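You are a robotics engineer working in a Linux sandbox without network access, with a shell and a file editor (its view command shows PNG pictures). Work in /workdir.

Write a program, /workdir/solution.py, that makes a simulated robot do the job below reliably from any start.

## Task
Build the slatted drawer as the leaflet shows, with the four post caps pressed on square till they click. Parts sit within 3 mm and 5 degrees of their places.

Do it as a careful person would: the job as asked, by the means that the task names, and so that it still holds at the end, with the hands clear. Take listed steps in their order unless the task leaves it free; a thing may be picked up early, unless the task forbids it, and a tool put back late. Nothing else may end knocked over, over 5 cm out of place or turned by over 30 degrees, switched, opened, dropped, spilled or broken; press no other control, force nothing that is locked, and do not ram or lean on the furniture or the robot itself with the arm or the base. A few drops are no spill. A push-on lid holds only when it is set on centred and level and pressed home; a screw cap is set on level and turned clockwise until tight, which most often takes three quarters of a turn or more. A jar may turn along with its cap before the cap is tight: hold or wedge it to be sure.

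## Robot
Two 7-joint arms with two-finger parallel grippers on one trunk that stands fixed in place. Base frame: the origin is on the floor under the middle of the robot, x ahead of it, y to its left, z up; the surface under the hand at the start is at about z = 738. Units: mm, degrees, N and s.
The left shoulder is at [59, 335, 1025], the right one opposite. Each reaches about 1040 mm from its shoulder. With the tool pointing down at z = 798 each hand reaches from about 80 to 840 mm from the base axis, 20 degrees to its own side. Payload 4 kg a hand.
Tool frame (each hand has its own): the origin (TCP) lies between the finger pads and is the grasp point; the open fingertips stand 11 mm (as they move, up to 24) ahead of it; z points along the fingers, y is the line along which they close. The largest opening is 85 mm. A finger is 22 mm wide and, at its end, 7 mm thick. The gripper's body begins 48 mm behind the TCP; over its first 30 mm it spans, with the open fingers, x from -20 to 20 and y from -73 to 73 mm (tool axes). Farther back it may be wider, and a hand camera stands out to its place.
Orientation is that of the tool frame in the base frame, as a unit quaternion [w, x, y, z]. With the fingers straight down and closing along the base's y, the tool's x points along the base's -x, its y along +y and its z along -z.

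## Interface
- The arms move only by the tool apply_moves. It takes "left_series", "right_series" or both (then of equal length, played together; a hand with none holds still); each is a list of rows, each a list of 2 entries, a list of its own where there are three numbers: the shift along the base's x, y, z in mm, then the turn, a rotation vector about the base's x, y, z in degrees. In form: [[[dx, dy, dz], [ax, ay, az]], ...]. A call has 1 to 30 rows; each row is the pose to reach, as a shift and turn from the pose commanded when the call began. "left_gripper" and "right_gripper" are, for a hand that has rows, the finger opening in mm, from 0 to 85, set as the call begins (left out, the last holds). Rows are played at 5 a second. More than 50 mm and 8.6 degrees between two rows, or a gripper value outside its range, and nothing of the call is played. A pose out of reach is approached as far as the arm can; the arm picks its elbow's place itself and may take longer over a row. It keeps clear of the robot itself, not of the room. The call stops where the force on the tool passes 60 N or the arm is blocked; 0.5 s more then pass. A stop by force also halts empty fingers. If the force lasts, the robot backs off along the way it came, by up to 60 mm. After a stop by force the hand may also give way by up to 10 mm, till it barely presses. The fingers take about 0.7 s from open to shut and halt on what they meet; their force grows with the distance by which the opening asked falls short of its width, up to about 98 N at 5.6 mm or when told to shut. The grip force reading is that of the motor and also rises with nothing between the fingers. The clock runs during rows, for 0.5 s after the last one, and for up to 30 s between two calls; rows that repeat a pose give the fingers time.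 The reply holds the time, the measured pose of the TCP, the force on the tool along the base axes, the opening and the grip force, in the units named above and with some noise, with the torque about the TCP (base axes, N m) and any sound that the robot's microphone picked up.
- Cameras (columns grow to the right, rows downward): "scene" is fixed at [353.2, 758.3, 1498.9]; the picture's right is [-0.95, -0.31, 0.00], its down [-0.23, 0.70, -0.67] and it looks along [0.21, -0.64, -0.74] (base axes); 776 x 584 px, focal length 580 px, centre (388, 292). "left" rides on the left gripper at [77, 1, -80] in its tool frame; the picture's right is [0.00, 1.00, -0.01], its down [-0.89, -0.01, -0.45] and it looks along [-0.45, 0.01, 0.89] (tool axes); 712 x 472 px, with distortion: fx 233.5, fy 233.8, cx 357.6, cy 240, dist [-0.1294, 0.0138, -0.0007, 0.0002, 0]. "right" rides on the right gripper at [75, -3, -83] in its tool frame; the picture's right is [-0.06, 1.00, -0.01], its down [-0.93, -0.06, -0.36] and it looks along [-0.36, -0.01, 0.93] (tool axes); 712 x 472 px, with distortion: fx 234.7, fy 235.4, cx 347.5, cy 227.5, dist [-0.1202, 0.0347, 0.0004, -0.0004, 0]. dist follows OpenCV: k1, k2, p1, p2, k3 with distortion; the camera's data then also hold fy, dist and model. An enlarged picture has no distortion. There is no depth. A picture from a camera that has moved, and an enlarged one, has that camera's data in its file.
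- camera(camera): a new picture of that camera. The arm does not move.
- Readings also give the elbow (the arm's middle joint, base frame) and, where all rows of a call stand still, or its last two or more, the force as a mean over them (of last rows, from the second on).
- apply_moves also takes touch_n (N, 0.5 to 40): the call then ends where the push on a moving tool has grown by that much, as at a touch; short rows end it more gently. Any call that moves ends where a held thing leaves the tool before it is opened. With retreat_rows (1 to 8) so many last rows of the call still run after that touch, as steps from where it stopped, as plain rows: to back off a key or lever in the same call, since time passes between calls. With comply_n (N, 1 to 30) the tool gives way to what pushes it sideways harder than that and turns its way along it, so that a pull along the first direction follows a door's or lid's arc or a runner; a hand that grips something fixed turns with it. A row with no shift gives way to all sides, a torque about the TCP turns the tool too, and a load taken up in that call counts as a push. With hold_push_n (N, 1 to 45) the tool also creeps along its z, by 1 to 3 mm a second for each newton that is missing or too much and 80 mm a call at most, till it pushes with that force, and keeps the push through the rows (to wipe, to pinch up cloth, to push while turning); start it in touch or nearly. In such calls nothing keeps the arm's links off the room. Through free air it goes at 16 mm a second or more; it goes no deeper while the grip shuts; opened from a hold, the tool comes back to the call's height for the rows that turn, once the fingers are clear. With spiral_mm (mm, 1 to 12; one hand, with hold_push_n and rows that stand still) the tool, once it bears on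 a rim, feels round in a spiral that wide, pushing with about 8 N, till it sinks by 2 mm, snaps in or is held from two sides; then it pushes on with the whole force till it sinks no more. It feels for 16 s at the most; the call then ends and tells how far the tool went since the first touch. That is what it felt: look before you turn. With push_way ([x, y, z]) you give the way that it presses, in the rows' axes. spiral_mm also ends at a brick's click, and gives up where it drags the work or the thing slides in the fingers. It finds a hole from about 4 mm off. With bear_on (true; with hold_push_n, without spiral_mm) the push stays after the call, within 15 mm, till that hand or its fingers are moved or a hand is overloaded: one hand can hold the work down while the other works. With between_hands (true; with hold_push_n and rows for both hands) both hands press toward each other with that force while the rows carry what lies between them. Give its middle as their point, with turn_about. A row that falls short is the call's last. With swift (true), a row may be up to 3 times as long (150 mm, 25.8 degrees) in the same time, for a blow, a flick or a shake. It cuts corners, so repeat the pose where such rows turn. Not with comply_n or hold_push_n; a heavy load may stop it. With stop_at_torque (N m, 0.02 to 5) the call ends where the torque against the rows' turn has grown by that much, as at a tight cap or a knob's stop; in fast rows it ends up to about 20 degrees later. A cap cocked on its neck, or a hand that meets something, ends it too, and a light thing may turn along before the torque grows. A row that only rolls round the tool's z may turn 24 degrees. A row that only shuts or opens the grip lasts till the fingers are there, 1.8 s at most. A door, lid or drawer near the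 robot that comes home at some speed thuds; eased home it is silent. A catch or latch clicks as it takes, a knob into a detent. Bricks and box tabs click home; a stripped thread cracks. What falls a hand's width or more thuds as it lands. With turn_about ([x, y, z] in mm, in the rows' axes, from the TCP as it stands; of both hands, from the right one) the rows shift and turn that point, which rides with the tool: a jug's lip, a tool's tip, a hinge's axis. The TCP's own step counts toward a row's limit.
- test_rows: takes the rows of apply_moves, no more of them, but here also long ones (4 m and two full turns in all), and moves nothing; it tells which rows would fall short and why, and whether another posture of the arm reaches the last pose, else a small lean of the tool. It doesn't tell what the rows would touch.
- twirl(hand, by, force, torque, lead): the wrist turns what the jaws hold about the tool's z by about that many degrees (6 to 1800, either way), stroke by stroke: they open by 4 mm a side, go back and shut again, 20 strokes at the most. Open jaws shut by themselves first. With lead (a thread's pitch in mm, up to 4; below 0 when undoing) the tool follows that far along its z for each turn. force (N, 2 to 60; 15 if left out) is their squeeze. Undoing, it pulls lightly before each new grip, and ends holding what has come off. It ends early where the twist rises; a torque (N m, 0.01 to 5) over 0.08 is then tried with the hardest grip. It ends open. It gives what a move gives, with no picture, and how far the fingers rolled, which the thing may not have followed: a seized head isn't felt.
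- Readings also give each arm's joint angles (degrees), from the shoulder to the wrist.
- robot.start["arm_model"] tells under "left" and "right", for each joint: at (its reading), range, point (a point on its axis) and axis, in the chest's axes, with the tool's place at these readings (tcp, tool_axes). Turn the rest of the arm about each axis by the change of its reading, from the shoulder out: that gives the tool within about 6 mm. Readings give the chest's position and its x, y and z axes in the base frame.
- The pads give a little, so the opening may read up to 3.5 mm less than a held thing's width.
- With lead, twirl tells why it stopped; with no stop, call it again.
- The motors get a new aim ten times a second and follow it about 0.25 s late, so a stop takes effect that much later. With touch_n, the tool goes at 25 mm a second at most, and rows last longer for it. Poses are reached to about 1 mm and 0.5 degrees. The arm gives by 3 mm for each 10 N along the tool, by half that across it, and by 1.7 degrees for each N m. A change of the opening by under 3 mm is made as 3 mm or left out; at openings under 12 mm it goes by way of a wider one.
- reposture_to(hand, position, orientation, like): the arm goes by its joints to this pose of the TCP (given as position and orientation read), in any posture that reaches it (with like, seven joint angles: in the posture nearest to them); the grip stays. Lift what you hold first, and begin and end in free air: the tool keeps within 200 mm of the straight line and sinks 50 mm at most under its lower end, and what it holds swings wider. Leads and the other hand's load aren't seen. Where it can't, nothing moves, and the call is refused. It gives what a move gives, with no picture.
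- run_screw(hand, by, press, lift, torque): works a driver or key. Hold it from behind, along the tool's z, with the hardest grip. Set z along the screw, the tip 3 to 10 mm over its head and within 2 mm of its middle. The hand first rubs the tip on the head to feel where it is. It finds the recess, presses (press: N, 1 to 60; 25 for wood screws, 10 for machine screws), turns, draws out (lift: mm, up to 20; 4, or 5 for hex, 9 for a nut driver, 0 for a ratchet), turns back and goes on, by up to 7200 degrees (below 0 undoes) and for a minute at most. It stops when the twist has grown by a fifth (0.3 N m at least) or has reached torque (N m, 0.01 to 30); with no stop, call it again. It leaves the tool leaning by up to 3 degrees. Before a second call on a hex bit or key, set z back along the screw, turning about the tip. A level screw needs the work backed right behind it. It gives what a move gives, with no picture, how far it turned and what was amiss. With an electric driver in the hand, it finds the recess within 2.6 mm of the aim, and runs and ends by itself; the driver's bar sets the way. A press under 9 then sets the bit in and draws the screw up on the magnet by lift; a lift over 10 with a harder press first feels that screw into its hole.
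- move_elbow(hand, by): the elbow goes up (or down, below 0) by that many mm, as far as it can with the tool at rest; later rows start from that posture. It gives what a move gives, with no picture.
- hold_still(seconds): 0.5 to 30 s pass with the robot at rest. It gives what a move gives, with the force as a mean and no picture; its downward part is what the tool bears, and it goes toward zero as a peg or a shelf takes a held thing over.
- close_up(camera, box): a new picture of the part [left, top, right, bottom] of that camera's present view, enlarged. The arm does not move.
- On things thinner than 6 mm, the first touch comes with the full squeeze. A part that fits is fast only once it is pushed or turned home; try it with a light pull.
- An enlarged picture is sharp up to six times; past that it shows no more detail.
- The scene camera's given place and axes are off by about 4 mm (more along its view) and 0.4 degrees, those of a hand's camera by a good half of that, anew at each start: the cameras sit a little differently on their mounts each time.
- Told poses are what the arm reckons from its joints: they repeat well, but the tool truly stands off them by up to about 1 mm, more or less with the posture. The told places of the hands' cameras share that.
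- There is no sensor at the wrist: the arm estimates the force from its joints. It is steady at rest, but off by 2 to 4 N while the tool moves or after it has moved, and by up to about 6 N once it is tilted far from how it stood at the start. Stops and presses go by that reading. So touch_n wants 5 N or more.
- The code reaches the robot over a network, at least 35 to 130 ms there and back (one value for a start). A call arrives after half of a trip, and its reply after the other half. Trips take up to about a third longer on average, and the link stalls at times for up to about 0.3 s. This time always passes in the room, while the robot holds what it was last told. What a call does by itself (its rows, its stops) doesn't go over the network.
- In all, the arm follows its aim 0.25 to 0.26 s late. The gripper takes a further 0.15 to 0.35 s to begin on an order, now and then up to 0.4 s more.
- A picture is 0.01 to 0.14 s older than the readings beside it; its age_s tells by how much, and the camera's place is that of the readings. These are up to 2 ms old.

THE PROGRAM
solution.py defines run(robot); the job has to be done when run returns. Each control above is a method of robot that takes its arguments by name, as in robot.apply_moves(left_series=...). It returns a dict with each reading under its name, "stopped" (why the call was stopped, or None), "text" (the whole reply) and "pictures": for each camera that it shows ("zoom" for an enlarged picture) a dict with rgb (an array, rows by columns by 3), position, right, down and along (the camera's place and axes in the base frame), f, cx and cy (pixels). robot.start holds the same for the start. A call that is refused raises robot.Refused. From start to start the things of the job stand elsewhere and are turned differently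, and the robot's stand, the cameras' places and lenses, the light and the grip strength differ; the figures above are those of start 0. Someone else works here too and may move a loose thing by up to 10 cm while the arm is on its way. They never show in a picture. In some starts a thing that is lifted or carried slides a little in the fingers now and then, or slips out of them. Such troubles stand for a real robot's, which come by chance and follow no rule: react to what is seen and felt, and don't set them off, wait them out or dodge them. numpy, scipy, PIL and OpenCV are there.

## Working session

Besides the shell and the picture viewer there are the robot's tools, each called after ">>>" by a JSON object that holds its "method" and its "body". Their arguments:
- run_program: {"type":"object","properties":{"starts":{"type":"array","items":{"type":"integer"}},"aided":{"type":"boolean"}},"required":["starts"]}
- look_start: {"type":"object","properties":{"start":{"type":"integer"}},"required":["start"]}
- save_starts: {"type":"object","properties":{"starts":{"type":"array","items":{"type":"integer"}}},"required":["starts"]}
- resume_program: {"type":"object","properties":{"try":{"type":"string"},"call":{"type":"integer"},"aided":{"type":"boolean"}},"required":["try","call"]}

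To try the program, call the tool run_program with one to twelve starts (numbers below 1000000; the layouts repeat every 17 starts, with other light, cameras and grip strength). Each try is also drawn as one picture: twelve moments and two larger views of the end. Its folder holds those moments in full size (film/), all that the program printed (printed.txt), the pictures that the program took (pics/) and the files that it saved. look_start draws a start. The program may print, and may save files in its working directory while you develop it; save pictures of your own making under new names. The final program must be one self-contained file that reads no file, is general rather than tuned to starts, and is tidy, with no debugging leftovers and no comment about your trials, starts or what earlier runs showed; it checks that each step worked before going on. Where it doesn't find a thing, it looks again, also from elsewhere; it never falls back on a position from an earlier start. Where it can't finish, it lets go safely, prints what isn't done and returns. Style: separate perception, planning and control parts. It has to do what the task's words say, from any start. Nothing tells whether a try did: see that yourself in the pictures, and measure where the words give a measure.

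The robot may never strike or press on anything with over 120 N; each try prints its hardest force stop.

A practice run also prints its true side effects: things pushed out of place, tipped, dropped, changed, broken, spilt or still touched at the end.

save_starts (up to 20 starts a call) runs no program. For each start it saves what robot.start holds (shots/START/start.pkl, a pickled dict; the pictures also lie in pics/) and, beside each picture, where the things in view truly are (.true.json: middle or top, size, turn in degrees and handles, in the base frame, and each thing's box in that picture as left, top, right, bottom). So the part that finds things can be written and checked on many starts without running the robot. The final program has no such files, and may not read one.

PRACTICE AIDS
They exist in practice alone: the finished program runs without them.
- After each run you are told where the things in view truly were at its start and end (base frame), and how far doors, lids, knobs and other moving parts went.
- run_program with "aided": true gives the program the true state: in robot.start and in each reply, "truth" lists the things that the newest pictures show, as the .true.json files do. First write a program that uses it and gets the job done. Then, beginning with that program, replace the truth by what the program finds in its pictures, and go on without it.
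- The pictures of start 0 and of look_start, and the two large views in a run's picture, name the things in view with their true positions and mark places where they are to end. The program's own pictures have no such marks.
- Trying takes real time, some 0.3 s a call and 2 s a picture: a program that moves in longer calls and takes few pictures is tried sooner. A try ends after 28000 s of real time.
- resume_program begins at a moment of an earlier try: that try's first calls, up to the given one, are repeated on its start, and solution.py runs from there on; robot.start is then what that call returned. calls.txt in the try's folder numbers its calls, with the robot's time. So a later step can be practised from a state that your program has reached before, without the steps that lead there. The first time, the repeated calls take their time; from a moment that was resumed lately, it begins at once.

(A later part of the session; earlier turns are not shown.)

```bash
cd /workdir && cat src/d_scene.py src/e_planning.py
```

```text
# ---- Keeping track of the scene ------------------------------------------------------

def stands_in(part, spot):
    offset = carry(inverse(spot.pose), part.pose[:3, 3])
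    return np.all(np.abs(offset) < (8 if part.kind in (POST, CAP) else 40, 8, 20))


def spot_of(part, fixture):
    """The slot of `fixture` in which `part` stands, if any."""
    return next((spot for spot in slots_of(fixture, part.kind) if stands_in(part, spot)), None)


class Scene:
    """What is known of the table and of the things on it."""

    def __init__(self):
        self.bodies, self.built = [], {}
        self.bottom, self.scale = None, 1.0
        self.table, self.outline = 738.0, None

    def set_bottom(self, bottom):
        self.bodies = [bottom] + [body for body in self.bodies if body is not self.bottom]
        self.bottom, self.table, self.scale = bottom, bottom.foot(), bottom.scale

    def loose(self, kind):
        return [body for body in self.bodies if body.kind == kind and body not in self.built.values()]

    def group(self, body):
        """What `body` stands in, followed by all that stands in that."""
        base = body.base or body
        return [base] + [other for other in self.bodies if other.base is base]

    def apart_from(self, bodies):
        return [body for body in self.bodies if body not in bodies]

    def move(self, bodies, motion):
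        for body in bodies:
            body.pose = motion @ body.pose

    def calibrate(self, views, mounts, top):
        """Fits the cameras' mounts and the kit's size to the bottom, whose `top` was felt.

        Each view alone puts the bottom somewhere; the mounts' shifts and the size that
        reconcile these places are the start for a fit to all views at once.
        """
        count = 4 + 3 * len(mounts)
        rows = [np.eye(count)[2:3] * 3, np.eye(count)[3:] / 4]
        values, yaws = [[3 * top], np.zeros(count - 3)], []
        for view in views:
            if view.shows(self.bottom.bounds().outline(20), []).mean() > 0.55:
                alone = fit([self.bottom], [view], (9, 9, 9, 0.1, 0.1, 1), (12, 12, 15, 0, 0, 0))
                seen = alone.motion @ self.bottom.pose
                DEBUG("  alone", round(alone.support, 2), MOTION(alone.motion, self.bottom))
                if alone.support > 0.6:
                    rows.append(np.column_stack([np.eye(3), view.pose[:3, 3] - seen[:3, 3],
                                                 *[-view.pose[:3, :3] * (view.mount is m) for m in mounts]]))
                    values.append(seen[:3, 3])
                    yaws.append(wrap(yaw_of(seen) - yaw_of(self.bottom.pose)))
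        if len(yaws) < 4:
            return False
        rows, values, weights = np.vstack(rows), np.concatenate(values), 1.0
        for _ in range(6):
            answer = np.linalg.lstsq((rows.T * weights).T, values * weights)[0]
            weights = 1 / np.sqrt(1 + ((rows @ answer - values) / 2) ** 2)
        for mount, shift in zip(mounts, answer[4:].reshape(-1, 3)):
            mount.correction = mount.correction @ frame(shift)
        guess = Body(BOTTOM, upright(*answer[:2], top, yaw_of(self.bottom.pose) + np.median(yaws)),
                     self.scale * (1 + answer[3]))
        DEBUG("calibration start", round(guess.scale, 4), np.round(answer, 1), "top", top)
        fine = fit([guess], views, (5, 5, 0.3, 0, 0, 2), growth=0.03, mounts=mounts)
        for mount, correction in fine.corrections.items():
            mount.correction = correction
        self.set_bottom(Body(BOTTOM, fine.motion @ guess.pose, guess.scale * fine.growth))
        DEBUG("calibration", round(self.scale, 4), round(self.table, 1), round(fine.support, 2), *[TWIST(m.correction) for m in mounts], CHECK(self.bottom), TRUESCALE())
        return fine.support > 0.45

    def track(self, body, views, screens=()):
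        """Follows a small shift of the group that `body` belongs to. False if it isn't there."""
        group = self.group(body)
        self.move(group, frame((self.table - group[0].foot()) * Z))
        result = fit_resting(group, views, [*self.apart_from(group), *screens], 6, 3 if group[1:] else 6)
        DEBUG("  track", group[0].kind, round(result.support, 2), round(result.firmness, 2), MOTION(result.motion, body), np.round(result.spread[:3], 1), SHOW(views, group, result.motion, screens))
        if result.support > 0.4:
            self.move(group, result.motion)
        return result.support > 0.4

    def pinpoint(self, part, views):
        """Fits one loose part closely. False if it isn't there."""
        if not self.track(part, views):
            return False
        others = self.apart_from([part])
        slide = 6 if part.kind in (LONG, SHORT, DIVIDER) else 1.5
        result = fit([part], views, (slide, 1.5, 0, 0, 0, 3), (slide, 1.5, 0, 0, 0, 9 / slide), others)
        DEBUG("  pinpoint", part.kind, round(result.support, 2), round(result.firmness, 2), MOTION(result.motion, part), np.round(result.spread[:2], 1), CHECK(part.at(result.motion @ part.pose)))
        if result.support > 0.45:
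            self.move([part], result.motion)
        return result.support > 0.45

    def take_stock(self, views):
        """Keeps what is still where it was, and searches `views` for the rest."""
        if self.outline is None:
            self.outline = find_table(views, self.table, self.bottom.middle())
        for base in [body for body in self.bodies if body.base is None and body.kind != LEAFLET]:
            if not self.track(base, views) and base is not self.bottom:
                self.bodies = self.apart_from(self.group(base))
        for kind in FIXTURE_FOR:
            self.search(kind, views)
        for post in self.loose(POST):
            if post.base is None:
                post.pose = post.pose @ upright(0, 0, 0, groove_turn(post, views, self.apart_from([post]))[0])
        for kind in (HOLDER, LONG_RACK, SHORT_RACK):
            parts = [body for body in self.bodies if FIXTURE_FOR.get(body.kind) == kind and not body.base]
            if parts and not self.loose(kind):
                self.bodies += filter(None, [self.find_fixture(kind, parts, views)])
            for part, fixture in itertools.product(parts, self.loose(kind)):
                part.spot = spot_of(part, fixture)
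        self.search(CAP, views)
        DEBUG("stock", *["\n   " + body.kind + " " + CHECK(body) for body in self.bodies])

    def search(self, kind, views):
        missing = KIT[kind] - sum(body.kind == kind for body in self.bodies)
        if missing:
            model = Body(kind, upright(0, 0, self.table + REST_HEIGHT[kind] * self.scale), self.scale)
            self.bodies += find(model, views, self.bodies, missing, self.outline)

    def find_fixture(self, kind, parts, views):
        """Finds the holder or rack in which most of `parts` stand."""
        model, guesses = Body(kind, np.eye(4), self.scale), []
        for part in parts:
            yaws = [yaw_of(part.pose)]
            if kind == HOLDER:
                yaws = [heading(other.middle() - part.middle()) for other in parts if other is not part]
                yaws = yaws or [yaw_of(part.pose) + a + b for a in (0, 90) for b in (-6, 0, 6)]
            for yaw, slot in itertools.product(yaws, slots_of(model, part.kind)):
                guess = model.at(upright(*part.pose[:2, 3], self.table, yaw) @ upright(*-slot.pose[:2, 3], 0))
                filled = sum(spot_of(other, guess) is not None for other in parts)
                if all(norm(guess.middle() - old.middle()) > 6 or abs(wrap(yaw - yaw_of(old.pose), 180)) > 3
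                       for _, old in guesses):
                    guesses.append((filled, guess))
        most, best, best_score = max(filled for filled, _ in guesses), None, 0.8
        for guess in [guess for filled, guess in guesses if filled == most]:
            for along in (0,) if kind == HOLDER else (0, -11, 11, -22, 22):
                fixture = guess.at(guess.pose @ frame(along * X))
                result = fit_resting([fixture], views, self.bodies, 6, 3, 0)
                if result.support + result.firmness > best_score:
                    best, best_score = fixture.at(result.motion @ fixture.pose), result.support + result.firmness
        DEBUG("fixture", kind, most, round(best_score, 2), *[np.round(carry(inverse(best.pose), part.pose[:3, 3]) / self.scale) for part in parts if best])
        return best

    def vacant(self, spots):
        return [spot for spot in spots
                if not any(stands_in(part, spot) for part in self.group(spot.base)[1:])]

    def free_places(self, near, radius, count):
        """Places on the table, between the known things and `radius` clear of them."""
        outline = cv2.convexHull(np.float32([body.pose[:2, 3] for body in self.bodies]))
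        grid = np.array([(x, y, self.table + 10) for x in range(260, 720, 20) for y in range(-500, 520, 20)
                         if cv2.pointPolygonTest(outline, (x, y), False) >= 0]).reshape(-1, 3)
        clear = np.min([body.bounds().distance(grid) for body in self.bodies], axis=0)
        places = []
        for place in sorted(grid[clear > radius], key=lambda place: norm(place[:2] - near[:2])):
            if len(places) < count and all(norm(place - other) > 80 for other in places):
                places.append(place)
        return [place[:2] for place in places]

    def stopovers(self, seat):
        """Where a part on its way to `seat` can be set down and gripped anew."""
        if seat.kind == POST:
            sockets = building_steps(self.bottom)[0] + [
                slot for holder in self.loose(HOLDER) for slot in slots_of(holder, POST)]
            return [spot for socket in self.vacant(sockets) for spot in socket.turns(90)]
        if seat.kind == CAP:
            return [spot for place in self.free_places(np.array([450, seat.pose[1, 3] / 2]), 45, 4)
                    for spot in Spot(CAP, None, upright(*place, self.table), 0).turns(45)]
        step = [spot for step in building_steps(self.bottom) for spot in step
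                if spot.kind == seat.kind and spot.depth == seat.depth]
        return [spot for other in self.vacant(step) for spot in other.turns(180)]


# ======================================================================================
# Planning
# ======================================================================================

ROW_SHIFT, ROW_TURN = 42.0, 7.8     # the longest row in free air
HOVER = 20.0                        # a carried part waits this far over its opening
LOOK = 22.0                         # the fingertips wait this far over a part


class Arm:
    """What one arm can reach, judged in its elbow-up posture."""
    UPPER, FORE, HAND = 420.8, 314.4, 309.5
    FAR, NEAR, ZENITH = 724.0, 275.0, 370.0

    def __init__(self, side, start):
        self.sign = 1 if side == "left" else -1
        self.shoulder = np.add(start["arm_model"][side]["point"][1], start["chest position"])

    def wrist(self, pose):
        return pose[:3, 3] - self.HAND * pose[:3, 2] - self.shoulder

    def posture(self, pose):
        """The seven joint angles."""
        wrist, upper, fore = self.wrist(pose), self.UPPER, self.FORE
        span = np.clip(norm(wrist), upper - fore + 1, upper + fore - 1)
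        rise = np.degrees(np.arccos((upper ** 2 + span ** 2 - fore ** 2) / (2 * upper * span)))
        bend = np.degrees(np.arccos((span ** 2 - upper ** 2 - fore ** 2) / (2 * upper * fore)))
        pitch = angle_between(Z, wrist) - rise
        rest = turn(-(pitch + bend) * Y) @ turn(-heading(wrist) * Z) @ pose[:3, :3]
        return np.array([-self.sign * heading(wrist), pitch, 0, bend, self.sign * heading(rest[:, 2]),
                         angle_between(Z, rest[:, 2]), -self.sign * heading(rest[2])])

    def span(self, height):
        """How near and how far from the shoulder's axis the wrist may be at a height.

        The near limit also keeps the upper arm off the vertical, where the shoulder would flip.
        """
        far, near, zenith = (np.sqrt(max(radius ** 2 - rise ** 2, 0)) for radius, rise in (
            (self.FAR, height), (self.NEAR, height), (self.ZENITH, height - self.UPPER)))
        return max(near, zenith), far

    def clamp(self, pose):
        """The nearest pose at the same height that is in reach."""
        wrist = self.wrist(pose)
        out = wrist * (X + Y)
        return shifted(pose, unit(out) * np.clip(norm(out), *self.span(wrist[2])) - out)

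    def strain(self, pose):
        """A cost that grows toward the arm's limits and is infinite beyond them."""
        wrist = self.wrist(pose)
        near, far = self.span(wrist[2])
        slack = min(norm(wrist[:2]) - near, far - norm(wrist[:2]))
        if slack < 0:
            return np.inf
        swivel, bend, roll = np.abs(self.posture(pose)[4:])
        if swivel > 110 or not 15 < bend < 111 or roll > 152:
            return np.inf
        return 2 * ramp(slack, 25, 0) + 2 * ramp(roll, 110, 152) + 2 * ramp(bend, 30, 15)

    def poses_between(self, start, goal, roll):
        """Closely spaced poses that keep the last joint, now at `roll`, within its range."""
        def coordinates(pose, roll):
            lean, spin = lean_and_spin(pose[:3, :3])
            near = heading(self.wrist(pose)) - self.sign * roll
            return np.array([*pose[:3, 3], *lean, near + wrap(spin - near)])

        a, b = coordinates(start, roll), coordinates(goal, self.posture(goal)[6])
        count = int(max(norm(b[:3] - a[:3]) / 30, norm(b[3:] - a[3:]) / 8)) + 2
        return [tool_pose(c[:3], c[6], c[3:6]) for c in np.linspace(a, b, count)]


class Solid:
    """Boxes, with points along their edges, for measuring clearances."""

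    def __init__(self, boxes):
        self.boxes = boxes
        self.extents = np.array([np.sort(box.corners(), axis=0)[[0, -1]] for box in boxes])
        self.points = np.vstack([box.outline(np.clip(box.half.min() / 2, 4, 12)) for box in boxes])

    @staticmethod
    def hand(gap, held=None):
        """A hand and what it holds, in the tool frame."""
        return Solid(finger_boxes(gap) + HOUSING_BOXES + (held.boxes() if held else []))

    def clearance(self, other, pose, enough=30.0):
        """The least distance, up to `enough`, to `other` placed at `pose`."""
        for solid, points in ((self, carry(pose, other.points)), (other, carry(inverse(pose), self.points))):
            low, high = solid.extents[:, 0] - max(enough, 0), solid.extents[:, 1] + max(enough, 0)
            points = points[np.all((points > low.min(axis=0)) & (points < high.max(axis=0)), axis=1)]
            if len(points):
                near = np.all((points.max(axis=0) > low) & (points.min(axis=0) < high), axis=1)
                enough = min([enough] + [solid.boxes[k].distance(points).min() for k in np.flatnonzero(near)])
        return enough


def room_of(bodies):
    return Solid([box for body in bodies
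                  for box in (body.boxes() if body.kind in (POST, LONG, SHORT) else [body.bounds()])])


def plan_route(arm, start, goal, roll, hull, room, floor):
    """Poses up, across and down again, with `hull` above `floor` and clear of `room`."""
    across = arm.poses_between(start, goal, roll)
    arch = np.sin(np.linspace(0, np.pi, len(across)))
    routes = []
    for rise, pull in ((0, 0), (40, 0), (0, 90), (40, 160), (90, 60), (150, 0), (150, 120)):
        lifts = [max(0, floor + rise - carry(pose, hull.points)[:, 2].min()) for pose in across]
        route = [raised(start, lift) for lift in np.arange(25, lifts[0] - 10, 25)]
        route += [shifted(pose, lift * Z - pull * bow * X) for pose, lift, bow in zip(across, lifts, arch)]
        route += [raised(goal, lift) for lift in np.arange(25, lifts[-1] - 10, 25)[::-1]]
        route = [arm.clamp(pose) for pose in route]
        wanted = min(room.clearance(hull, pose, 25.0) for pose in (start, goal)) if room else 0
        spare = min(room.clearance(hull, pose) for pose in route) - wanted if room else 0
        routes.append((spare, route + [goal]))
        if spare > -1:
            break
    return max(routes, key=lambda pair: pair[0])[1]


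def pace(path):
    """Rows along a path that start and end gently."""
    steps = [max(np.divide(difference(a, b), (ROW_SHIFT, ROW_TURN))) for a, b in zip(path, path[1:])]
    marks = np.cumsum([0, *steps]) + 1e-6 * np.arange(len(path))
    for count in itertools.count(1):
        speeds = np.minimum(1, 0.35 * np.minimum(np.arange(count) + 1, count - np.arange(count)))
        if speeds.sum() >= marks[-1]:
            break
    places = np.interp(np.cumsum(speeds) / speeds.sum() * marks[-1], marks, np.arange(len(path)))
    return [blend(path[int(at)], path[int(np.ceil(at))], at % 1) for at in places]


@dataclass
class Grip:
    """A way to hold a part: the tool's pose in the part's frame."""
    pose: np.ndarray
    width: float
    opening: float
    cost: float


GRIP_FLOOR = {POST: 68.0, LONG: 22.0, SHORT: 22.0, DIVIDER: 54.0, CAP: 2.5}
GRIP_WIDTH = {POST: 26.0, LONG: 8.0, SHORT: 8.0, DIVIDER: 8.0, CAP: 30.0}
GRIP_OFFSETS = {LONG: (35, 0, 65, -35), SHORT: (0, 22, -22), DIVIDER: (0, 22, -22)}
PAD = 11.0      # half a finger's width


def grips_on(part):
    """Grips from above, tilted about the line along which the fingers close."""
    width, own = GRIP_WIDTH[part.kind] * part.scale, Solid(part.at(np.eye(4)).boxes())
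    housing = Solid(HOUSING_BOXES)
    spins = (0, 180) if part.kind in GRIP_OFFSETS else (0, 90, 180, 270)
    grips = []
    for spin, tilt, (rank, offset) in itertools.product(
            spins, (0, 10, -10, 20, -20, 30, -30, 40, -40), enumerate(GRIP_OFFSETS.get(part.kind, (0,)))):
        lean = turn(tilt * Y)
        level = GRIP_FLOOR[part.kind] * part.scale + PAD * np.abs(lean[2]).sum()
        pose = (upright(0, 0, level, spin) @ frame(offset * part.scale * X, lean @ FINGERS_DOWN)
                @ frame((PAD - fingertip(width)) * Z))
        if own.clearance(housing, pose) > 5:
            grips.append(Grip(pose, width, width + (14 if width < 15 else 18), rank + (tilt / 12) ** 2))
    return grips


def clear_height(spot):
    """How far over `spot` a part is free of it."""
    return HOVER + (spot.depth * spot.base.scale if spot and spot.base else 0)


@dataclass
class Transfer:
    hand: object
    part: Body
    grip: Grip
    spot: Spot
    seat: Spot      # the seat that this fills; None for a stopover
    cost: float


class Planner:
    """Chooses hands, grips and, where no grip serves at both ends, a place to regrip."""
    REGRIP_COST = 10.0

    def __init__(self, scene, hands, kind):
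        self.scene, self.hands, self.kind = scene, hands, kind
        self.grips = grips_on(Body(kind, np.eye(4), scene.scale))
        self.open = Solid.hand(self.grips[0].opening)
        self.shut = Solid(finger_boxes(self.grips[0].width))
        self.rooms, self.crowdings, self.tables = {}, {}, {}

    def crowding(self, tool, part):
        """A cost that grows as the hand at `tool` nears things other than `part`."""
        key = (tuple(np.round(tool[:3], 2).flat), part)
        if key not in self.crowdings:
            if part not in self.rooms:
                self.rooms[part] = room_of(self.scene.apart_from([part]))
            clear = min(self.rooms[part].clearance(hull, tool) for hull in (self.open, self.shut))
            low = carry(tool, self.open.points)[:, 2].min() - self.scene.table
            self.crowdings[key] = 12 / clear if clear > 2 and low > 0.5 else np.inf
        return self.crowdings[key]

    def strains(self, pose, lift):
        """For each hand and grip, the cost of holding a part at `pose` and `lift` higher."""
        return np.array([[grip.cost + max(hand.arm.strain(raised(pose @ grip.pose, up)) for up in (0, lift))
                          for grip in self.grips] for hand in self.hands])

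    def costs(self, pose, lift, part):
        key = (pose.tobytes(), part)
        if key not in self.tables:
            table = self.strains(pose, lift)
            for k in np.flatnonzero(np.isfinite(table).any(axis=0)):
                table[:, k] += self.crowding(pose @ self.grips[k].pose, part)
            self.tables[key] = table
        return self.tables[key]

    def pick_costs(self, part):
        return self.costs(part.pose, max(clear_height(part.spot), 55), part)

    def put_costs(self, spot):
        return self.costs(spot.pose, max(clear_height(spot), 45), None)

    def transfer(self, part, spot, seat=None, rest=0.0):
        costs = self.pick_costs(part) + self.put_costs(spot) + rest
        hand, grip = np.unravel_index(np.argmin(costs), costs.shape)
        return Transfer(self.hands[hand], part, self.grips[grip], spot, seat, costs.min())

    def first_transfer(self, part, seat, regrip):
        """The first transfer on the cheapest way of `part` to `seat`."""
        goals = seat.turns(part.shape.symmetry)
        ways = [self.transfer(part, goal, seat) for goal in goals]
        if regrip and min(way.cost for way in ways) > self.REGRIP_COST + self.pick_costs(part).min():
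            ends = np.min([self.put_costs(goal) for goal in goals], axis=0)
            for stop in self.scene.stopovers(seat):
                onward = (self.put_costs(stop) + ends).min() + self.REGRIP_COST
                ways.append(self.transfer(part, stop, None, onward))
        return min(ways, key=lambda way: way.cost)

    def next_transfers(self, parts, seats):
        """Shares `parts` out among `seats`; returns the first transfer toward each."""
        chosen = []
        for regrip in (False, True) if parts else ():
            ways = [[self.first_transfer(part, seat, regrip) for seat in seats] for part in parts]
            pairs = linear_sum_assignment([[min(way.cost, 1e3) ** 2 for way in row] for row in ways])
            chosen = [ways[i][k] for i, k in zip(*pairs)]
            if max(way.cost for way in chosen) < 1.5 * self.REGRIP_COST:
                break
        return [way for way in chosen if np.isfinite(way.cost)]


def slide_motions(start, goal):
    """Motions that take a body step by step from one upright pose to another."""
    shift, yaw = goal[:2, 3] - start[:2, 3], wrap(yaw_of(goal) - yaw_of(start))
    shares = np.linspace(0, 1, int(max(norm(shift) / 5, abs(yaw) / 2)) + 2)[1:]
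    return [shifted(start @ upright(0, 0, 0, share * yaw), [*share * shift, 0]) @ inverse(start)
            for share in shares]


def rack_place(scene, hands, farthest):
    """Where to slide the rack so that its `farthest` part is in reach; None if it can stay."""
    group, planner = scene.group(farthest), Planner(scene, hands, farthest.kind)
    rack, room, load = group[0], room_of(scene.apart_from(group)), room_of(group)
    best, best_cost = None, planner.strains(farthest.pose, 55).min() - 7
    for distance, yaw in itertools.product(range(0, 140, 10), (0, 8, -8, 16, -16, 24, -24, 32, -32)):
        pose = rack.pose @ upright(0, -distance * np.sign(rack.pose[0, 1]), 0, yaw)
        motions, cost = slide_motions(rack.pose, pose), distance / 60 + abs(yaw) / 12
        if cost < best_cost:
            cost += planner.strains(motions[-1] @ farthest.pose, 55).min()
        if cost < best_cost and min(room.clearance(load, motion) for motion in motions[::-3]) > 5:
            best, best_cost = pose, cost
    return best
```

```bash
cd /workdir && cat src/f_control.py src/g_job.py
```

```text
# ======================================================================================
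# Control
# ======================================================================================

class Trouble(Exception):
    """Something did not go as planned."""


class Hand:
    """Moves one arm, and remembers the pose that it was last told to take."""

    def __init__(self, robot, side):
        self.robot, self.side, self.reply = robot, side, robot.start
        self.arm, self.mount = Arm(side, robot.start), Mount()
        self.lens = robot.start["pictures"][side]
        self.camera = inverse(self.pose) @ camera_pose(self.lens)
        self.aim, self.opening = self.pose, 85.0
        self.load = None        # the part that it holds, in the tool frame
        self.grip = None
        self.clicked = False    # whether a click was heard since this was last reset

    def reading(self, name):
        return self.reply[f"{self.side}_{name}"]

    @property
    def pose(self):
        w, x, y, z = self.reading("orientation")
        return frame(self.reading("position"), Rotation.from_quat([x, y, z, w]).as_matrix())

    @property
    def gap(self):
        return self.reading("finger_gap")

    @property
    def joints(self):
        return np.array(self.reading("joint angles"))

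    def held(self):
        """The part that it holds, in the base frame."""
        return self.load.at(self.pose @ self.load.pose)

    def boxes(self, boxes):
        return [box.placed(self.pose) for box in boxes]

    def pads(self):
        """A frame between the finger pads, with z down and y along their closing line."""
        closing = self.pose[:3, 1]
        ahead = unit(np.cross(closing, -Z))
        return frame(carry(self.pose, (fingertip(self.gap) - PAD) * Z),
                     np.column_stack([ahead, closing, np.cross(ahead, closing)]))

    def look(self, points=None):
        """An enlarged picture of `points`, or of all that the fingers leave in view."""
        size = np.array(np.shape(self.lens["rgb"])[1::-1])
        low, high = size * (0.085, 0), size * (0.915, 0.83)
        if points is not None:
            local = carry(inverse(self.pose @ self.camera), points)
            rays = np.clip(local[:, :2] / np.maximum(local[:, 2:], 1), -1.3, 1.3)
            square, (k1, k2) = (rays ** 2).sum(1, keepdims=True), self.lens.get("dist", (0, 0))[:2]
            pixels = (self.lens["cx"], self.lens["cy"]) + self.lens["f"] * rays * (1 + k1 * square + k2 * square ** 2)
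            low = np.clip(pixels.min(axis=0) - 20, low, high - 120)
            high = np.clip(pixels.max(axis=0) + 20, low + 120, high)
        reply = self.robot.close_up(camera=self.side, box=[int(edge) for edge in (*low, *high)])
        return View(reply["pictures"]["zoom"], self.mount, self.boxes(finger_boxes(self.gap)))

    def play(self, poses, opening=None, **options):
        """Plays poses as rows. Returns whether the arm was stopped on the way."""
        if opening is not None and opening != self.opening:
            options[f"{self.side}_gripper"] = self.opening = float(opening)
        for some in np.array_split(np.array(poses), (len(poses) + 27) // 28):
            rows = [[(pose[:3, 3] - self.aim[:3, 3]).tolist(),
                     turn_vector(pose[:3, :3] @ self.aim[:3, :3].T).tolist()] for pose in some]
            self.reply = self.robot.apply_moves(**{f"{self.side}_series": rows}, **options)
            options.pop(f"{self.side}_gripper", None)
            self.clicked |= bool(re.search("heard.*(click|snap)", self.reply["text"]))
            if self.reply["stopped"]:
                reached = self.pose
                on_path = min(subdivide([self.aim, *some], 0.5, 0.5),
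                              key=lambda pose: sum(difference(pose, reached)))
                self.aim = on_path if sum(difference(on_path, reached)) < 4 else reached
                return True
            self.aim = some[-1]
        return False

    def follow(self, poses, opening=None):
        """Goes through free air along poses."""
        for path in (poses, poses[-1:]):
            stopped = self.play([*pace([self.aim, *path]), path[-1]], opening)
            if stopped:
                self.set_fingers(self.opening)
            self.check_load()
            if stopped:
                break
            arrived = np.all(np.less(difference(self.pose, self.aim), (2.5, 1.5)))
            self.aim = blend(self.aim, self.pose, 0.25 if arrived else 1.0)
            if arrived:
                return
        raise Trouble(f"the {self.side} hand did not get where it was sent")

    def feel(self, goal, force, stride=4.0):
        """Goes straight toward `goal`, and returns whether a touch ended that."""
        touched = self.play([*subdivide([self.aim, goal], stride, 2)[1:], goal], touch_n=force)
        self.check_load()
        return touched

    def set_fingers(self, opening):
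        self.play([self.aim] * 3, opening)

    def check_load(self):
        if self.load and self.gap < GRIP_WIDTH[self.load.kind] * self.load.scale - 5:
            kind, self.load = self.load.kind, None
            raise Trouble(f"a {kind} slipped out of the {self.side} hand")

    def relax(self):
        """Brings an elbow that has drifted aside back up, in free air."""
        easy = self.arm.posture(self.aim)
        if np.abs(self.joints - easy).max() > 40:
            x, y, z, w = Rotation.from_matrix(self.aim[:3, :3]).as_quat().tolist()
            try:
                self.reply = self.robot.reposture_to(hand=self.side, position=self.aim[:3, 3].tolist(),
                                                     orientation=[w, x, y, z], like=easy.tolist())
            except self.robot.Refused:
                self.reply = self.robot.move_elbow(hand=self.side, by=200)
            self.aim = self.pose


# ======================================================================================
# The job
# ======================================================================================

SURVEY_HEIGHT = 1070.0
SURVEY = [(440, 520), (440, 380), (440, 235), (440, 90), (590, 110), (600, 250), (600, 390), (580, 520)]


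NUDGES = [(0, 0), (1.4, 0), (-1.4, 0), (0, 1.4), (0, -1.4), (1.4, 1.4), (-1.4, -1.4),
          (1.4, -1.4), (-1.4, 1.4), (2.8, 0), (-2.8, 0), (0, 2.8), (0, -2.8)]


def surroundings(body):
    """The corners of the space round a body that a close look should take in."""
    return Box(body.bounds().pose, body.bounds().half + (40, 45, 0)).corners()


class Builder:
    def __init__(self, robot):
        self.robot = robot
        self.hands = [Hand(robot, "left"), Hand(robot, "right")]
        self.scene = Scene()
        self.steps = []
        self.rack_home = None

    # ---- Getting about ----

    def travel(self, hand, goal, opening=None):
        """Takes a hand over everything on the table to `goal`, with the other hand out of the way."""
        for other in self.hands:
            if other is not hand:
                self.park(other)
        self.go(hand, goal, opening)

    def go(self, hand, goal, opening=None):
        scene = self.scene
        hull = Solid.hand(max(hand.gap, opening or 0), hand.load)
        room = room_of(scene.bodies) if scene.bodies else None
        floor = scene.table + 150 * scene.scale
        route = plan_route(hand.arm, hand.aim, goal, hand.joints[6], hull, room, floor)
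        hand.follow(route, opening)

    def park(self, hand):
        pose = tool_pose((SURVEY[0][0], hand.arm.sign * SURVEY[0][1], SURVEY_HEIGHT), -90 * hand.arm.sign)
        if difference(hand.aim, pose)[0] > 10:
            self.go(hand, pose, None if hand.load else 30)
            hand.relax()

    # ---- Looking round ----

    def survey(self):
        views = []
        for hand in self.hands:
            for x, y in SURVEY:
                if (x, y) == SURVEY[0]:
                    self.park(hand)
                else:
                    self.travel(hand, tool_pose((x, hand.arm.sign * y, SURVEY_HEIGHT), -90 * hand.arm.sign))
                views.append(hand.look())
        return views

    def feel_bottom(self):
        """Touches the bottom's top face with shut fingers, and returns its height."""
        bottom = self.scene.bottom
        spots = [bottom.pose @ upright(-35 * np.cos(np.radians(spin)), 0, fingertip(0), spin) @ frame(rotation=FINGERS_DOWN)
                 for spin in (0, 180)]
        hand, pose = min(itertools.product(self.hands, spots), key=lambda pair: pair[0].arm.strain(pair[1]))
        self.travel(hand, raised(pose, 30), 0)
        views = [hand.look()]
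        if not hand.feel(raised(pose, -20), 6, 2):
            raise Trouble("the drawer bottom is not where it was seen")
        top = hand.pose[2, 3] - fingertip(0)
        hand.follow([raised(pose, 60)])
        return top, views

    def calibration_views(self, hand):
        bottom, sign, views = self.scene.bottom, hand.arm.sign, []
        middle = bottom.pose[:3, 3]
        out = unit((middle - hand.arm.shoulder) * (X + Y))
        aside = np.cross(Z, out)
        for height, spin, lean in ((170, -125, -10 * aside), (170, -80, 25 * sign * out - 15 * aside),
                                   (170, 0, -28 * aside), (170, 125, -10 * aside)):
            self.travel(hand, hand.arm.clamp(tool_pose(middle + height * Z, heading(out) + sign * spin, lean)), 30)
            views.append(hand.look(bottom.bounds().corners()))
        return views

    def get_bearings(self):
        scene = self.scene
        for hand in self.hands:
            self.park(hand)
        views = self.survey()
        bottom = find_bottom(views, scene.table, scene.scale, 12, 0.06)
        if bottom is None:
            raise Trouble("the drawer bottom was not found")
        scene.set_bottom(bottom)
        leaflet = find_leaflet(views, scene.table)
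        scene.bodies += [leaflet] if leaflet else []
        for hand in self.hands[::-1]:
            views += self.calibration_views(hand)
        top, near = self.feel_bottom()
        if not scene.calibrate(views + near, [hand.mount for hand in self.hands], top):
            raise Trouble("the drawer bottom could not be measured")
        scene.take_stock(views)
        self.steps = building_steps(scene.bottom)

    # ---- Handling parts ----

    def seize(self, hand, part, grip):
        """Looks closely at a part and grips it."""
        scene = self.scene
        reach_in = part.top() - part.pose[2, 3] - GRIP_FLOOR[part.kind] * scene.scale
        self.travel(hand, hand.arm.clamp(raised(part.pose @ grip.pose, reach_in + LOOK)), grip.opening)
        view = hand.look(surroundings(part))
        if not scene.pinpoint(part, [view]):
            raise Trouble(f"a {part.kind} is not where it was seen")
        tool = part.pose @ grip.pose
        hand.follow([raised(tool, reach_in + 5)])
        if hand.feel(tool, 7) and hand.pose[2, 3] > tool[2, 3] + 4:
            raise Trouble(f"the fingers met something over a {part.kind}")
        hand.set_fingers(0)
        DEBUG("  gripped", part.kind, hand.gap, round(grip.width, 1), hand.reading("grasp_force"))
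        if not -4 < hand.gap - grip.width < 2:
            raise Trouble(f"the grip on a {part.kind} failed")
        scene.move([part], hand.pose @ inverse(grip.pose) @ inverse(part.pose))
        offset = carry(inverse(hand.pose), tool[:3, 3]) * (X + Z)
        return part.at(frame(offset) @ inverse(grip.pose))

    def let_go(self, hand, grip, lift):
        hand.load = None
        hand.set_fingers(grip.opening)
        hand.follow([hand.arm.clamp(raised(hand.aim, lift))])

    def sight(self, hand, spot, knocked):
        """Measures how the held part has slid, or turned if it was `knocked`, and where `spot` is.

        Returns the angle by which the part has turned.
        """
        held, pads = hand.held(), hand.pads()
        view = hand.look(np.vstack([held.bounds().corners(), surroundings(held.at(spot.pose))]))
        doubt = (0.6, 0.3, 8, 0.2, 6, 0.2) if knocked else (0.25, 0.3, 8, 0.2, 0.2, 0.2)
        result = fit([held], [view], doubt, (0, 0, 15, 0, 0, 5 * knocked), (), pads)
        DEBUG("  load", held.kind, round(result.support, 2), TWIST(inverse(pads) @ result.motion @ pads), np.round(result.spread[::2], 1), SHOW([view], [held], result.motion), CHECK(held.at(result.motion @ held.pose), pads))
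        if result.support > 0.4:
            hand.load.pose = inverse(hand.pose) @ result.motion @ held.pose
        if spot.base and not self.scene.track(spot.base, [view], [hand.held()]):
            raise Trouble(f"the {spot.base.kind} is not where it was seen")
        return norm(turn_vector(result.motion[:3, :3]))

    def lower(self, hand, spot, nudge):
        """Lowers the held part into `spot`, and returns whether it went all the way in."""
        shift = hand.pads()[:3, :2] @ nudge
        mouth = clear_height(spot) - HOVER

        def tool(height):
            return shifted(spot.pose, shift + height * Z) @ inverse(hand.load.pose)

        def sinks_to(height, goal, forces):
            for force in forces:
                hand.feel(tool(goal), force, 3)
                DEBUG("  sunk", spot.kind, nudge, force, "N, to", round(hand.held().pose[2, 3] - spot.pose[2, 3], 1), "of", round(height, 1), np.round((inverse(hand.pads()) @ frame(hand.pads()[:3, 3] + hand.pose[:3, 3] - hand.aim[:3, 3]))[:2, 3], 1), hand.reading("ft_force"))
                if hand.held().pose[2, 3] < spot.pose[2, 3] + height:
                    return True
            return False

        hand.follow([tool(mouth + 7)])
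        if spot.kind not in (LONG, SHORT) or spot.base is not self.scene.bottom:
            return sinks_to(4, -9, (6, 14))
        # A slat that catches at one end turns in the fingers before the arm feels it.
        entered = sinks_to(mouth - 7, mouth - 10, (5, 8)) and self.sight(hand, spot, True) < 2
        return entered and sinks_to(5.5, -9, (6, 9))

    def draw_out(self, hand, spot):
        """Lifts the held part until it is free of `spot`."""
        seated = hand.load.at(spot.pose) if spot else hand.held()
        for force in (25, 40):
            rise = seated.foot() + clear_height(spot) - hand.held().foot()
            if rise < 3 or not hand.feel(raised(hand.aim, rise), force, 5):
                return
        raise Trouble(f"a {hand.load.kind} is stuck")

    def insert(self, hand, spot):
        """Lines the held part up over its spot and feels it in."""
        self.travel(hand, raised(spot.pose, clear_height(spot)) @ inverse(hand.load.pose))
        for nudge in NUDGES:
            self.sight(hand, spot, any(nudge) and spot.kind in (LONG, SHORT, DIVIDER))
            if self.lower(hand, spot, nudge):
                return
            self.draw_out(hand, spot)
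        raise Trouble(f"a {spot.kind} does not go in")

    def press(self, hand):
        """Presses down, harder each time, until it clicks; then takes the push off again."""
        touch, axis = hand.aim, hand.aim[:3, 2]
        way = unit(-Z - axis[2] * axis)     # the arm gives twice as much along the tool as across
        for force in (20, 40):
            if not hand.clicked:
                hand.feel(shifted(touch, 0.7 * force * way), force, 2)
                DEBUG("  pressed", force, hand.clicked, np.round(hand.pose[:3, 3] - touch[:3, 3], 1), hand.reading("ft_force"), hand.reply["stopped"] is not None)
        hand.play(subdivide([hand.aim, raised(touch, hand.pose[2, 3] - touch[2, 3])], 10, 2)[1:])

    def transfer(self, way):
        scene, hand, part = self.scene, way.hand, way.part
        DEBUG("TRANSFER", part.kind, hand.side, "tilt", round(angle_between(way.grip.pose[:3, 2], -Z) * np.sign(way.grip.pose[2, 0] + 1e-9)), "cost", round(way.cost, 1), "seat" if way.seat else "stopover", np.round(way.spot.local[:3, 3]))
        hand.load = self.seize(hand, part, way.grip)
        scene.bodies.remove(part)
        self.draw_out(hand, part.spot)
        hand.clicked = False
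        self.insert(hand, way.spot)
        if part.kind == CAP and way.seat:
            self.press(hand)
        part.pose, part.spot = way.spot.pose, way.spot
        scene.bodies.append(part)
        self.let_go(hand, way.grip, 50)
        view = hand.look(surroundings(part))
        scene.track(part, [view])
        result = fit([part], [view], (2, 2, 3, 2, 2, 2), None, scene.apart_from([part]))
        DEBUG("  placed", part.kind, round(result.support, 2), round(result.firmness, 2), TWIST(inverse(part.pose) @ result.motion @ part.pose), CHECK(part))
        if way.seat:
            scene.built[way.seat] = part

    def slide_rack(self, handle, goal):
        """Slides a rack over the table by a part that stands in it."""
        scene, rack = self.scene, handle.base
        spot = Spot(handle.kind, None, slide_motions(rack.pose, goal)[-1] @ handle.pose, 0)
        way = Planner(scene, self.hands, handle.kind).transfer(handle, spot)
        DEBUG("SLIDE", way.cost, MOTION(goal @ inverse(rack.pose), rack))
        self.seize(way.hand, handle, way.grip)
        start = way.hand.aim
        way.hand.play([motion @ start for motion in slide_motions(rack.pose, goal)], touch_n=14)
        scene.move(scene.group(rack), way.hand.aim @ inverse(start))
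        self.let_go(way.hand, way.grip, 50)

    # ---- The leaflet's steps ----

    def prepare(self, kinds):
        """Brings the short slats within reach, and takes the divider out of their way."""
        scene = self.scene
        slats, dividers = self.supply(SHORT), scene.loose(DIVIDER)
        if SHORT in kinds and len(slats) == 4 and dividers and self.rack_home is None:
            place = rack_place(scene, self.hands, dividers[0])
            if place is not None:
                self.rack_home = slats[0].base.pose
                self.slide_rack(slats[0], place)
        if SHORT in kinds and len(slats) <= 2 and norm(slats[-1].middle() - dividers[0].middle()) < 55:
            planner, divider = Planner(scene, self.hands, DIVIDER), dividers[0]
            slot = max(scene.vacant(slots_of(divider.base, DIVIDER)), key=lambda spot: norm(spot.pose[:3, 3] - divider.middle()))
            self.transfer(min((planner.transfer(divider, spot) for spot in slot.turns(180)), key=lambda way: way.cost))
        if DIVIDER in kinds and self.rack_home is not None:
            self.slide_rack(dividers[0], self.rack_home)
            self.rack_home = None

    def supply(self, kind):
        return sorted(self.scene.loose(kind), key=lambda part: part.pose[0, 3])

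    def fill(self, step):
        scene = self.scene
        while seats := [seat for seat in step if seat not in scene.built]:
            kinds = sorted({seat.kind for seat in seats})
            self.prepare(kinds)
            ways = []
            for kind in kinds:
                own = [seat for seat in seats if seat.kind == kind]
                parts = self.supply(kind)[:len(own) if kind == SHORT else None]
                ways += Planner(scene, self.hands, kind).next_transfers(parts, own)
            if not ways:
                raise Trouble(f"no {kinds[0]} can be taken to its place")
            self.transfer(max(ways, key=lambda way: way.cost))

    def recover(self):
        for hand in self.hands:
            if hand.opening == 0 and not hand.load:
                hand.set_fingers(hand.gap + 14)
            self.park(hand)
        self.scene.take_stock(self.survey())

    def build(self):
        self.get_bearings()
        for _ in range(3):
            try:
                for step in self.steps:
                    self.fill(step)
                break
            except Trouble as trouble:
                DEBUG("TROUBLE", trouble)
                self.recover()
                if any(hand.load for hand in self.hands):
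                    break
        for hand in self.hands:
            self.calibration_views(hand)
        for hand in self.hands:
            self.park(hand)


def run(robot):
    Builder(robot).build()
```

```bash
cd /workdir && cat dev/tail.py dev/replay.py dev/lib.py dev/surveys.py dev/t11.py dev/ed.py; ls runs | head -80; du -sh runs; df -h /workdir | tail -1
```

```text
# ---------------- development harness ----------------
import pickle, time, traceback, os
_state = dict(t=0, n=0, truth=[], pic=0)
_log = None
def DEBUG(*a):
    print('%3d %6.1f' % (_state['n'], _state['t']), *a, file=_log, flush=True)
def TWIST(T): return '[%.1f %.1f %.1f | %.1f %.1f %.1f]' % (*T[:3, 3], *turn_vector(T[:3, :3]))
def MOTION(M, body): return TWIST(frame(carry(M, body.middle()) - body.middle(), M[:3, :3]))
def CHECK(body, axes=np.eye(4)):
    T = [t for t in _state['truth'] if t['name'] == body.kind]
    if T:
        t = min(T, key=lambda t: norm(body.middle() - t['centre']))
        if norm(body.middle() - t['centre']) < 28:
            return 'err(%.1f %.1f %.1f, %.1f tilt %s)' % (*(body.middle() - t['centre']) @ axes[:3, :3], wrap(yaw_of(body.pose) - t['yaw'], body.shape.symmetry), t['tilt'])
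    return 'at(%.0f %.0f %.0f, %.0f)' % (*body.middle(), yaw_of(body.pose))
def VERDICT():
    T = _state['truth']; b = [t for t in T if t['name'] == BOTTOM]
    if not b: return 'no truth'
    b = b[0]; sc = sum(b['size'][:2]) / 430
    B = Body(BOTTOM, upright(*b['centre'][:2], b['centre'][2] + 9 * sc, b['yaw']), sc); out = []
    seats = [s for step in building_steps(B) for s in step]
    for t in T:
        if t['name'] in KIT:
            m = min((Body(s.kind, s.pose, sc) for s in seats if s.kind == t['name']), key=lambda m: norm(m.middle() - t['centre']))
            out.append((round(norm(m.middle() - t['centre']), 1), round(abs(wrap(yaw_of(m.pose) - t['yaw'], m.shape.symmetry))), t['tilt'], t['name']))
    return 'n=%d worst shift %s yaw %s tilt %s' % (len(out), *[' '.join(map(str, (max(out, key=lambda o: o[k])[k], max(out, key=lambda o: o[k])[3]))) for k in range(3)])
def TRUESCALE(): return ['true %.4f %s' % (sum(t['size'][:2]) / 430, t['foot_top_z']) for t in _state['truth'] if t['name'] == BOTTOM]
def SHOW(*a): return ''
_plain = ('left_', 'right_', 'chest', 't:', 'left joints allow', 'right joints allow')
class Taped:
    def __init__(s, robot):
        s.robot = robot; s.start = robot.start; s.Refused = robot.Refused; s.tape = open('tape.pkl', 'wb'); s.keep('start', {}, robot.start)
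    def keep(s, name, kw, r):
        r = dict(r); r['pictures'] = {k: dict(p, rgb=cv2.imencode('.png', np.asarray(p['rgb'], 'u1'))[1]) for k, p in r.get('pictures', {}).items()}
        if name == 'close_up': r['snap'] = snapshot()
        pickle.dump((name, kw, r), s.tape); s.tape.flush(); note(name, kw, r)
    def __getattr__(s, name):
        def call(**kw):
            try: r = getattr(s.robot, name)(**kw)
            except s.Refused as e:
                DEBUG('REFUSED', name, e); pickle.dump((name, kw, str(e)), s.tape); raise
            s.keep(name, kw, r); return r
        return call
def snapshot():
    import sys
    f = sys._getframe(); names = []; B = None; loc = {}
    while f:
        if isinstance(f.f_locals.get('self'), Builder):
            B = f.f_locals['self']; names.append(f.f_code.co_name)
            for k in ('part', 'spot'):
                if k in f.f_locals: loc.setdefault(k, f.f_locals[k])
        f = f.f_back
    if B is None: return None
    S = B.scene; ix = lambda b: S.bodies.index(b) if b in S.bodies else None
    sp = lambda s: s and (s.kind, ix(s.base), s.local.copy(), s.depth)
    return dict(where=names, table=S.table, scale=S.scale, outline=S.outline, part=ix(loc.get('part')), spot=sp(loc.get('spot')),
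                bodies=[(b.kind, b.pose.copy(), b.scale, sp(b.spot), b in S.built.values()) for b in S.bodies],
                hands={h.side: (h.mount.correction.copy(), h.load and (h.load.kind, h.load.pose.copy()), h.pose, h.gap) for h in B.hands})
def note(name, kw, r):
    _state['n'] += name != 'start'; _state['t'] = r.get('t', _state['t'])
    if r.get('truth'): _state['truth'] = r['truth']
    odd = [l for l in r['text'].split('\n') if l and not l.startswith(_plain) and 'as much as was asked' not in l]
    if name not in ('close_up', 'camera', 'start') and (odd or name != 'apply_moves'): DEBUG('   !', name, ' / '.join(odd)[:300])
_run = run
def run(robot):
    global _log
    _log = open('log.txt', 'w'); c0 = time.process_time()
    try: _run(Taped(robot))
    except Exception: DEBUG(traceback.format_exc()); print(traceback.format_exc()[-300:])
    DEBUG('END cpu', round(time.process_time() - c0), VERDICT())
# usage: replay.py RUN [call numbers to draw,...]  -> re-runs src against the taped replies
exec(open('/workdir/dev/lib.py').read())
_t=open('/workdir/dev/tail.py').read();exec(_t[:_t.index('_run = run')])
def load_tape(run):
    T=[];f=open(f'/workdir/runs/{run}/tape.pkl','rb')
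    while True:
        try: T.append(pickle.load(f))
        except EOFError: return T
def decode(r):
    r=dict(r);r['pictures']={k:dict(p,rgb=cv2.imdecode(p['rgb'],1)) for k,p in r['pictures'].items()};return r
class End(BaseException): pass
class Fake:
    class Refused(Exception): pass
    def __init__(s,run): s.T=load_tape(run);s.start=decode(s.T[0][2]);s.i=0;_state['n']=0;s.stop=len(s.T)-1
    def __getattr__(s,name):
        def call(**kw):
            s.i+=1
            if s.i>s.stop: raise End('tape ended')
            n,k,r=s.T[s.i]
            if n!=name: raise End(f'diverged at {s.i}: {n} vs {name}')
            if isinstance(r,str): raise s.Refused(r)
            note(n,k,r);return decode(r)
        return call
IMS=[];WANT=set()
def SHOW(views,bodies,motion,screens=()):
    if _state['n'] in WANT:
        for v in views[:2]:
            K=float(os.environ.get('K',1));bb=[b.at(motion@b.pose) for b in bodies];im=draw(v,bb,screens,K)
            if K>1:
                u,w=np.int32(np.array(eval(os.environ.get('C','(356,200)')))*K);im=im[max(w-237,0):,max(u-356,0):]
            c=np.zeros((475,712,3),'u1');im=im[:475,:712];c[:im.shape[0],:im.shape[1]]=im;cv2.putText(c,'%d %s'%(_state['n'],bodies[0].kind),(5,20),0,.7,(255,0,0),2);IMS.append(c)
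    return ''
_log=sys.stdout
if sys.argv[0].endswith('replay.py'):
    R=Fake(sys.argv[1]);WANT=set(eval(sys.argv[2]+',')) if len(sys.argv)>2 else set()
    if WANT: R.stop=max(WANT)
    B=Builder(R)
    try: B.build()
    except (End,Trouble) as e: print('END',e)
    if IMS: mont(IMS,min(len(IMS),3 if len(IMS)!=4 else 2),600 if len(IMS)>4 else 712)
def mkview(r,c,tool,gap):
    v=View(decode(r)['pictures']['zoom'],Mount(c),[b.placed(tool) for b in finger_boxes(gap)]);v.tool=tool;return v
def snaps(run):
    """yields (call, where, scene, view, load, part, spot, truth)"""
    from types import SimpleNamespace as NS
    for i,(n,k,r) in enumerate(load_tape(run)):
        if n!='close_up' or isinstance(r,str) or not r.get('snap') or k['camera']=='scene': continue
        s=r['snap'];S=Scene();S.table,S.scale,S.outline=s['table'],s['scale'],s['outline'];S.bodies=[Body(*b[:3]) for b in s['bodies']]
        sp=lambda t:t and Spot(t[0],None if t[1] is None else S.bodies[t[1]],t[2],t[3])
        for b,t in zip(S.bodies,s['bodies']):
            b.spot=sp(t[3])
            if t[4]: S.built[b.spot]=b
            if b.kind==BOTTOM: S.bottom=b
        c,l,tool,gap=s['hands'][k['camera']];_state['truth']=r.get('truth') or [];_state['n']=i
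        yield NS(i=i,where=s['where'],S=S,side=k['camera'],tool=tool,mk=lambda r=r,c=c,tool=tool,gap=gap:mkview(r,c,tool,gap),gap=gap,load=l and Body(*l,S.scale),part=None if s['part'] is None else S.bodies[s['part']],spot=sp(s['spot']),truth=r.get('truth'),raw=s)
import glob,sys,pickle,time,os
def DEBUG(*a):
    if os.environ.get('V'): print('   ',*a)
for f in sorted(glob.glob('/workdir/src/*.py')): exec(compile(open(f).read(),f,'exec'))
from PIL import Image
def draw(view,bodies,others=(),k=1):
    im=cv2.resize((255*(view.rgb/255)**.8).astype('u1'),None,fx=k,fy=k,interpolation=cv2.INTER_CUBIC)
    if not bodies: return im
    rows,_=edge_points(bodies,2.0);sight=unit(view.pose[:3,3]-rows[:,:3])
    ok=np.maximum((rows[:,6:9]*sight).sum(1),(rows[:,9:12]*sight).sum(1))>0
    P=rows[ok,:3];P=P[view.shows(P,[b for o in [*bodies,*others] for b in o.boxes()])]
    for u,v in ((view.pixels(P)+.5)*k-.5).round().astype(int): im[v,u]=(0,255,255)
    return im
def mont(ims,nc,w,out='dev/m.jpg'):
    h=int(w*ims[0].shape[0]/ims[0].shape[1]);ims=[cv2.resize(i,(w,h),interpolation=cv2.INTER_AREA) if i.shape[1]!=w else i for i in ims]
    while len(ims)%nc: ims.append(ims[0]*0)
    Image.fromarray(np.vstack([np.hstack(ims[i:i+nc]) for i in range(0,len(ims),nc)])).save(out,quality=92)
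# caches (views, calibrated scene, truth) of the first survey of each run
exec(open('/workdir/dev/replay.py').read())
def survey_of(run):
    sn=[];
    for s in snaps(run):
        if 'get_bearings' not in s.where: break
        sn.append(s)
    M={h:Mount(v[0]) for h,v in s.raw['hands'].items()};views=[]
    for q in sn: v=q.mk();v.mount=M[q.side];views.append(v)
    T=load_tape(run)[0][2].get('truth');_state['truth']=T or []
    return views,s.S,T
# take_stock on recorded surveys, with random colour casts
exec(open('/workdir/dev/surveys.py').read())
from multiprocessing import Pool
def one(a):
    global DEBUG
    run,seed=a;L=[];DEBUG=lambda *a:L.append(a)
    views,S0,T=survey_of(run);rng=np.random.default_rng(seed*100+len(run)+int(run[9:]))
    g=np.exp(rng.normal(0,.05,3)+rng.normal(0,.15)) if seed else np.ones(3)
    for v in views: v.rgb=np.clip(v.rgb*g,0,255).astype('f4')
    S=Scene();S.set_bottom(S0.bottom);S.bodies+=[b for b in S0.bodies if b.kind==LEAFLET];t=time.process_time();S.take_stock(views)
    bad=[t['name'] for t in T if not any(b.kind==t['name'] and norm(b.middle()-t['centre'])<2.5 and abs(wrap(yaw_of(b.pose)-t['yaw'],b.shape.symmetry))<4 for b in S.bodies)]
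    return '%s %d %s n=%d nobase=%d bad=%s finds=%d fix=%s xmin=%d %.0fs'%(run,seed,np.round(g,2),len(S.bodies),sum(b.kind in FIXTURE_FOR and not b.base for b in S.bodies),bad,sum(l[0]=='find' for l in L),[float(l[3]) for l in L if l[0]=='fixture'],S.outline[:,0].min(),time.process_time()-t)
runs=[r[5:] for p in sys.argv[2:] for r in sorted(glob.glob('runs/'+p))]
with Pool(os.cpu_count()) as P:
    for l in P.imap(one,[(r,s) for r in runs for s in eval(sys.argv[1])]):
        if 'n=23 nobase=0 bad=[]' not in l or os.environ.get('A'): print(l)
print('done',len(runs))
def sub(p,*pairs):
    s=open(p).read()
    for a,b in zip(pairs[::2],pairs[1::2]):
        assert s.count(a)==1,(p,a,s.count(a));s=s.replace(a,b)
    open(p,'w').write(s)
def between(p,a,b,new):
    s=open(p).read();i=s.index(a);j=s.index(b,i) if b else len(s);open(p,'w').write(s[:i]+new+s[j:])
002_start12
002_start4
004_start0
005_start12
006_start0
006_start11
006_start13
006_start15
006_start2
006_start6
006_start7
007_start12
007_start4
008_start1
008_start12
008_start4
009_start1
009_start12
009_start16
010_start16
011_start0
011_start1
011_start10
011_start13
011_start2
011_start3
011_start4
011_start5
011_start6
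011_start7
011_start8
011_start9
2.0G	runs
/dev/vda        252G  3.5G   78G   5% /
```

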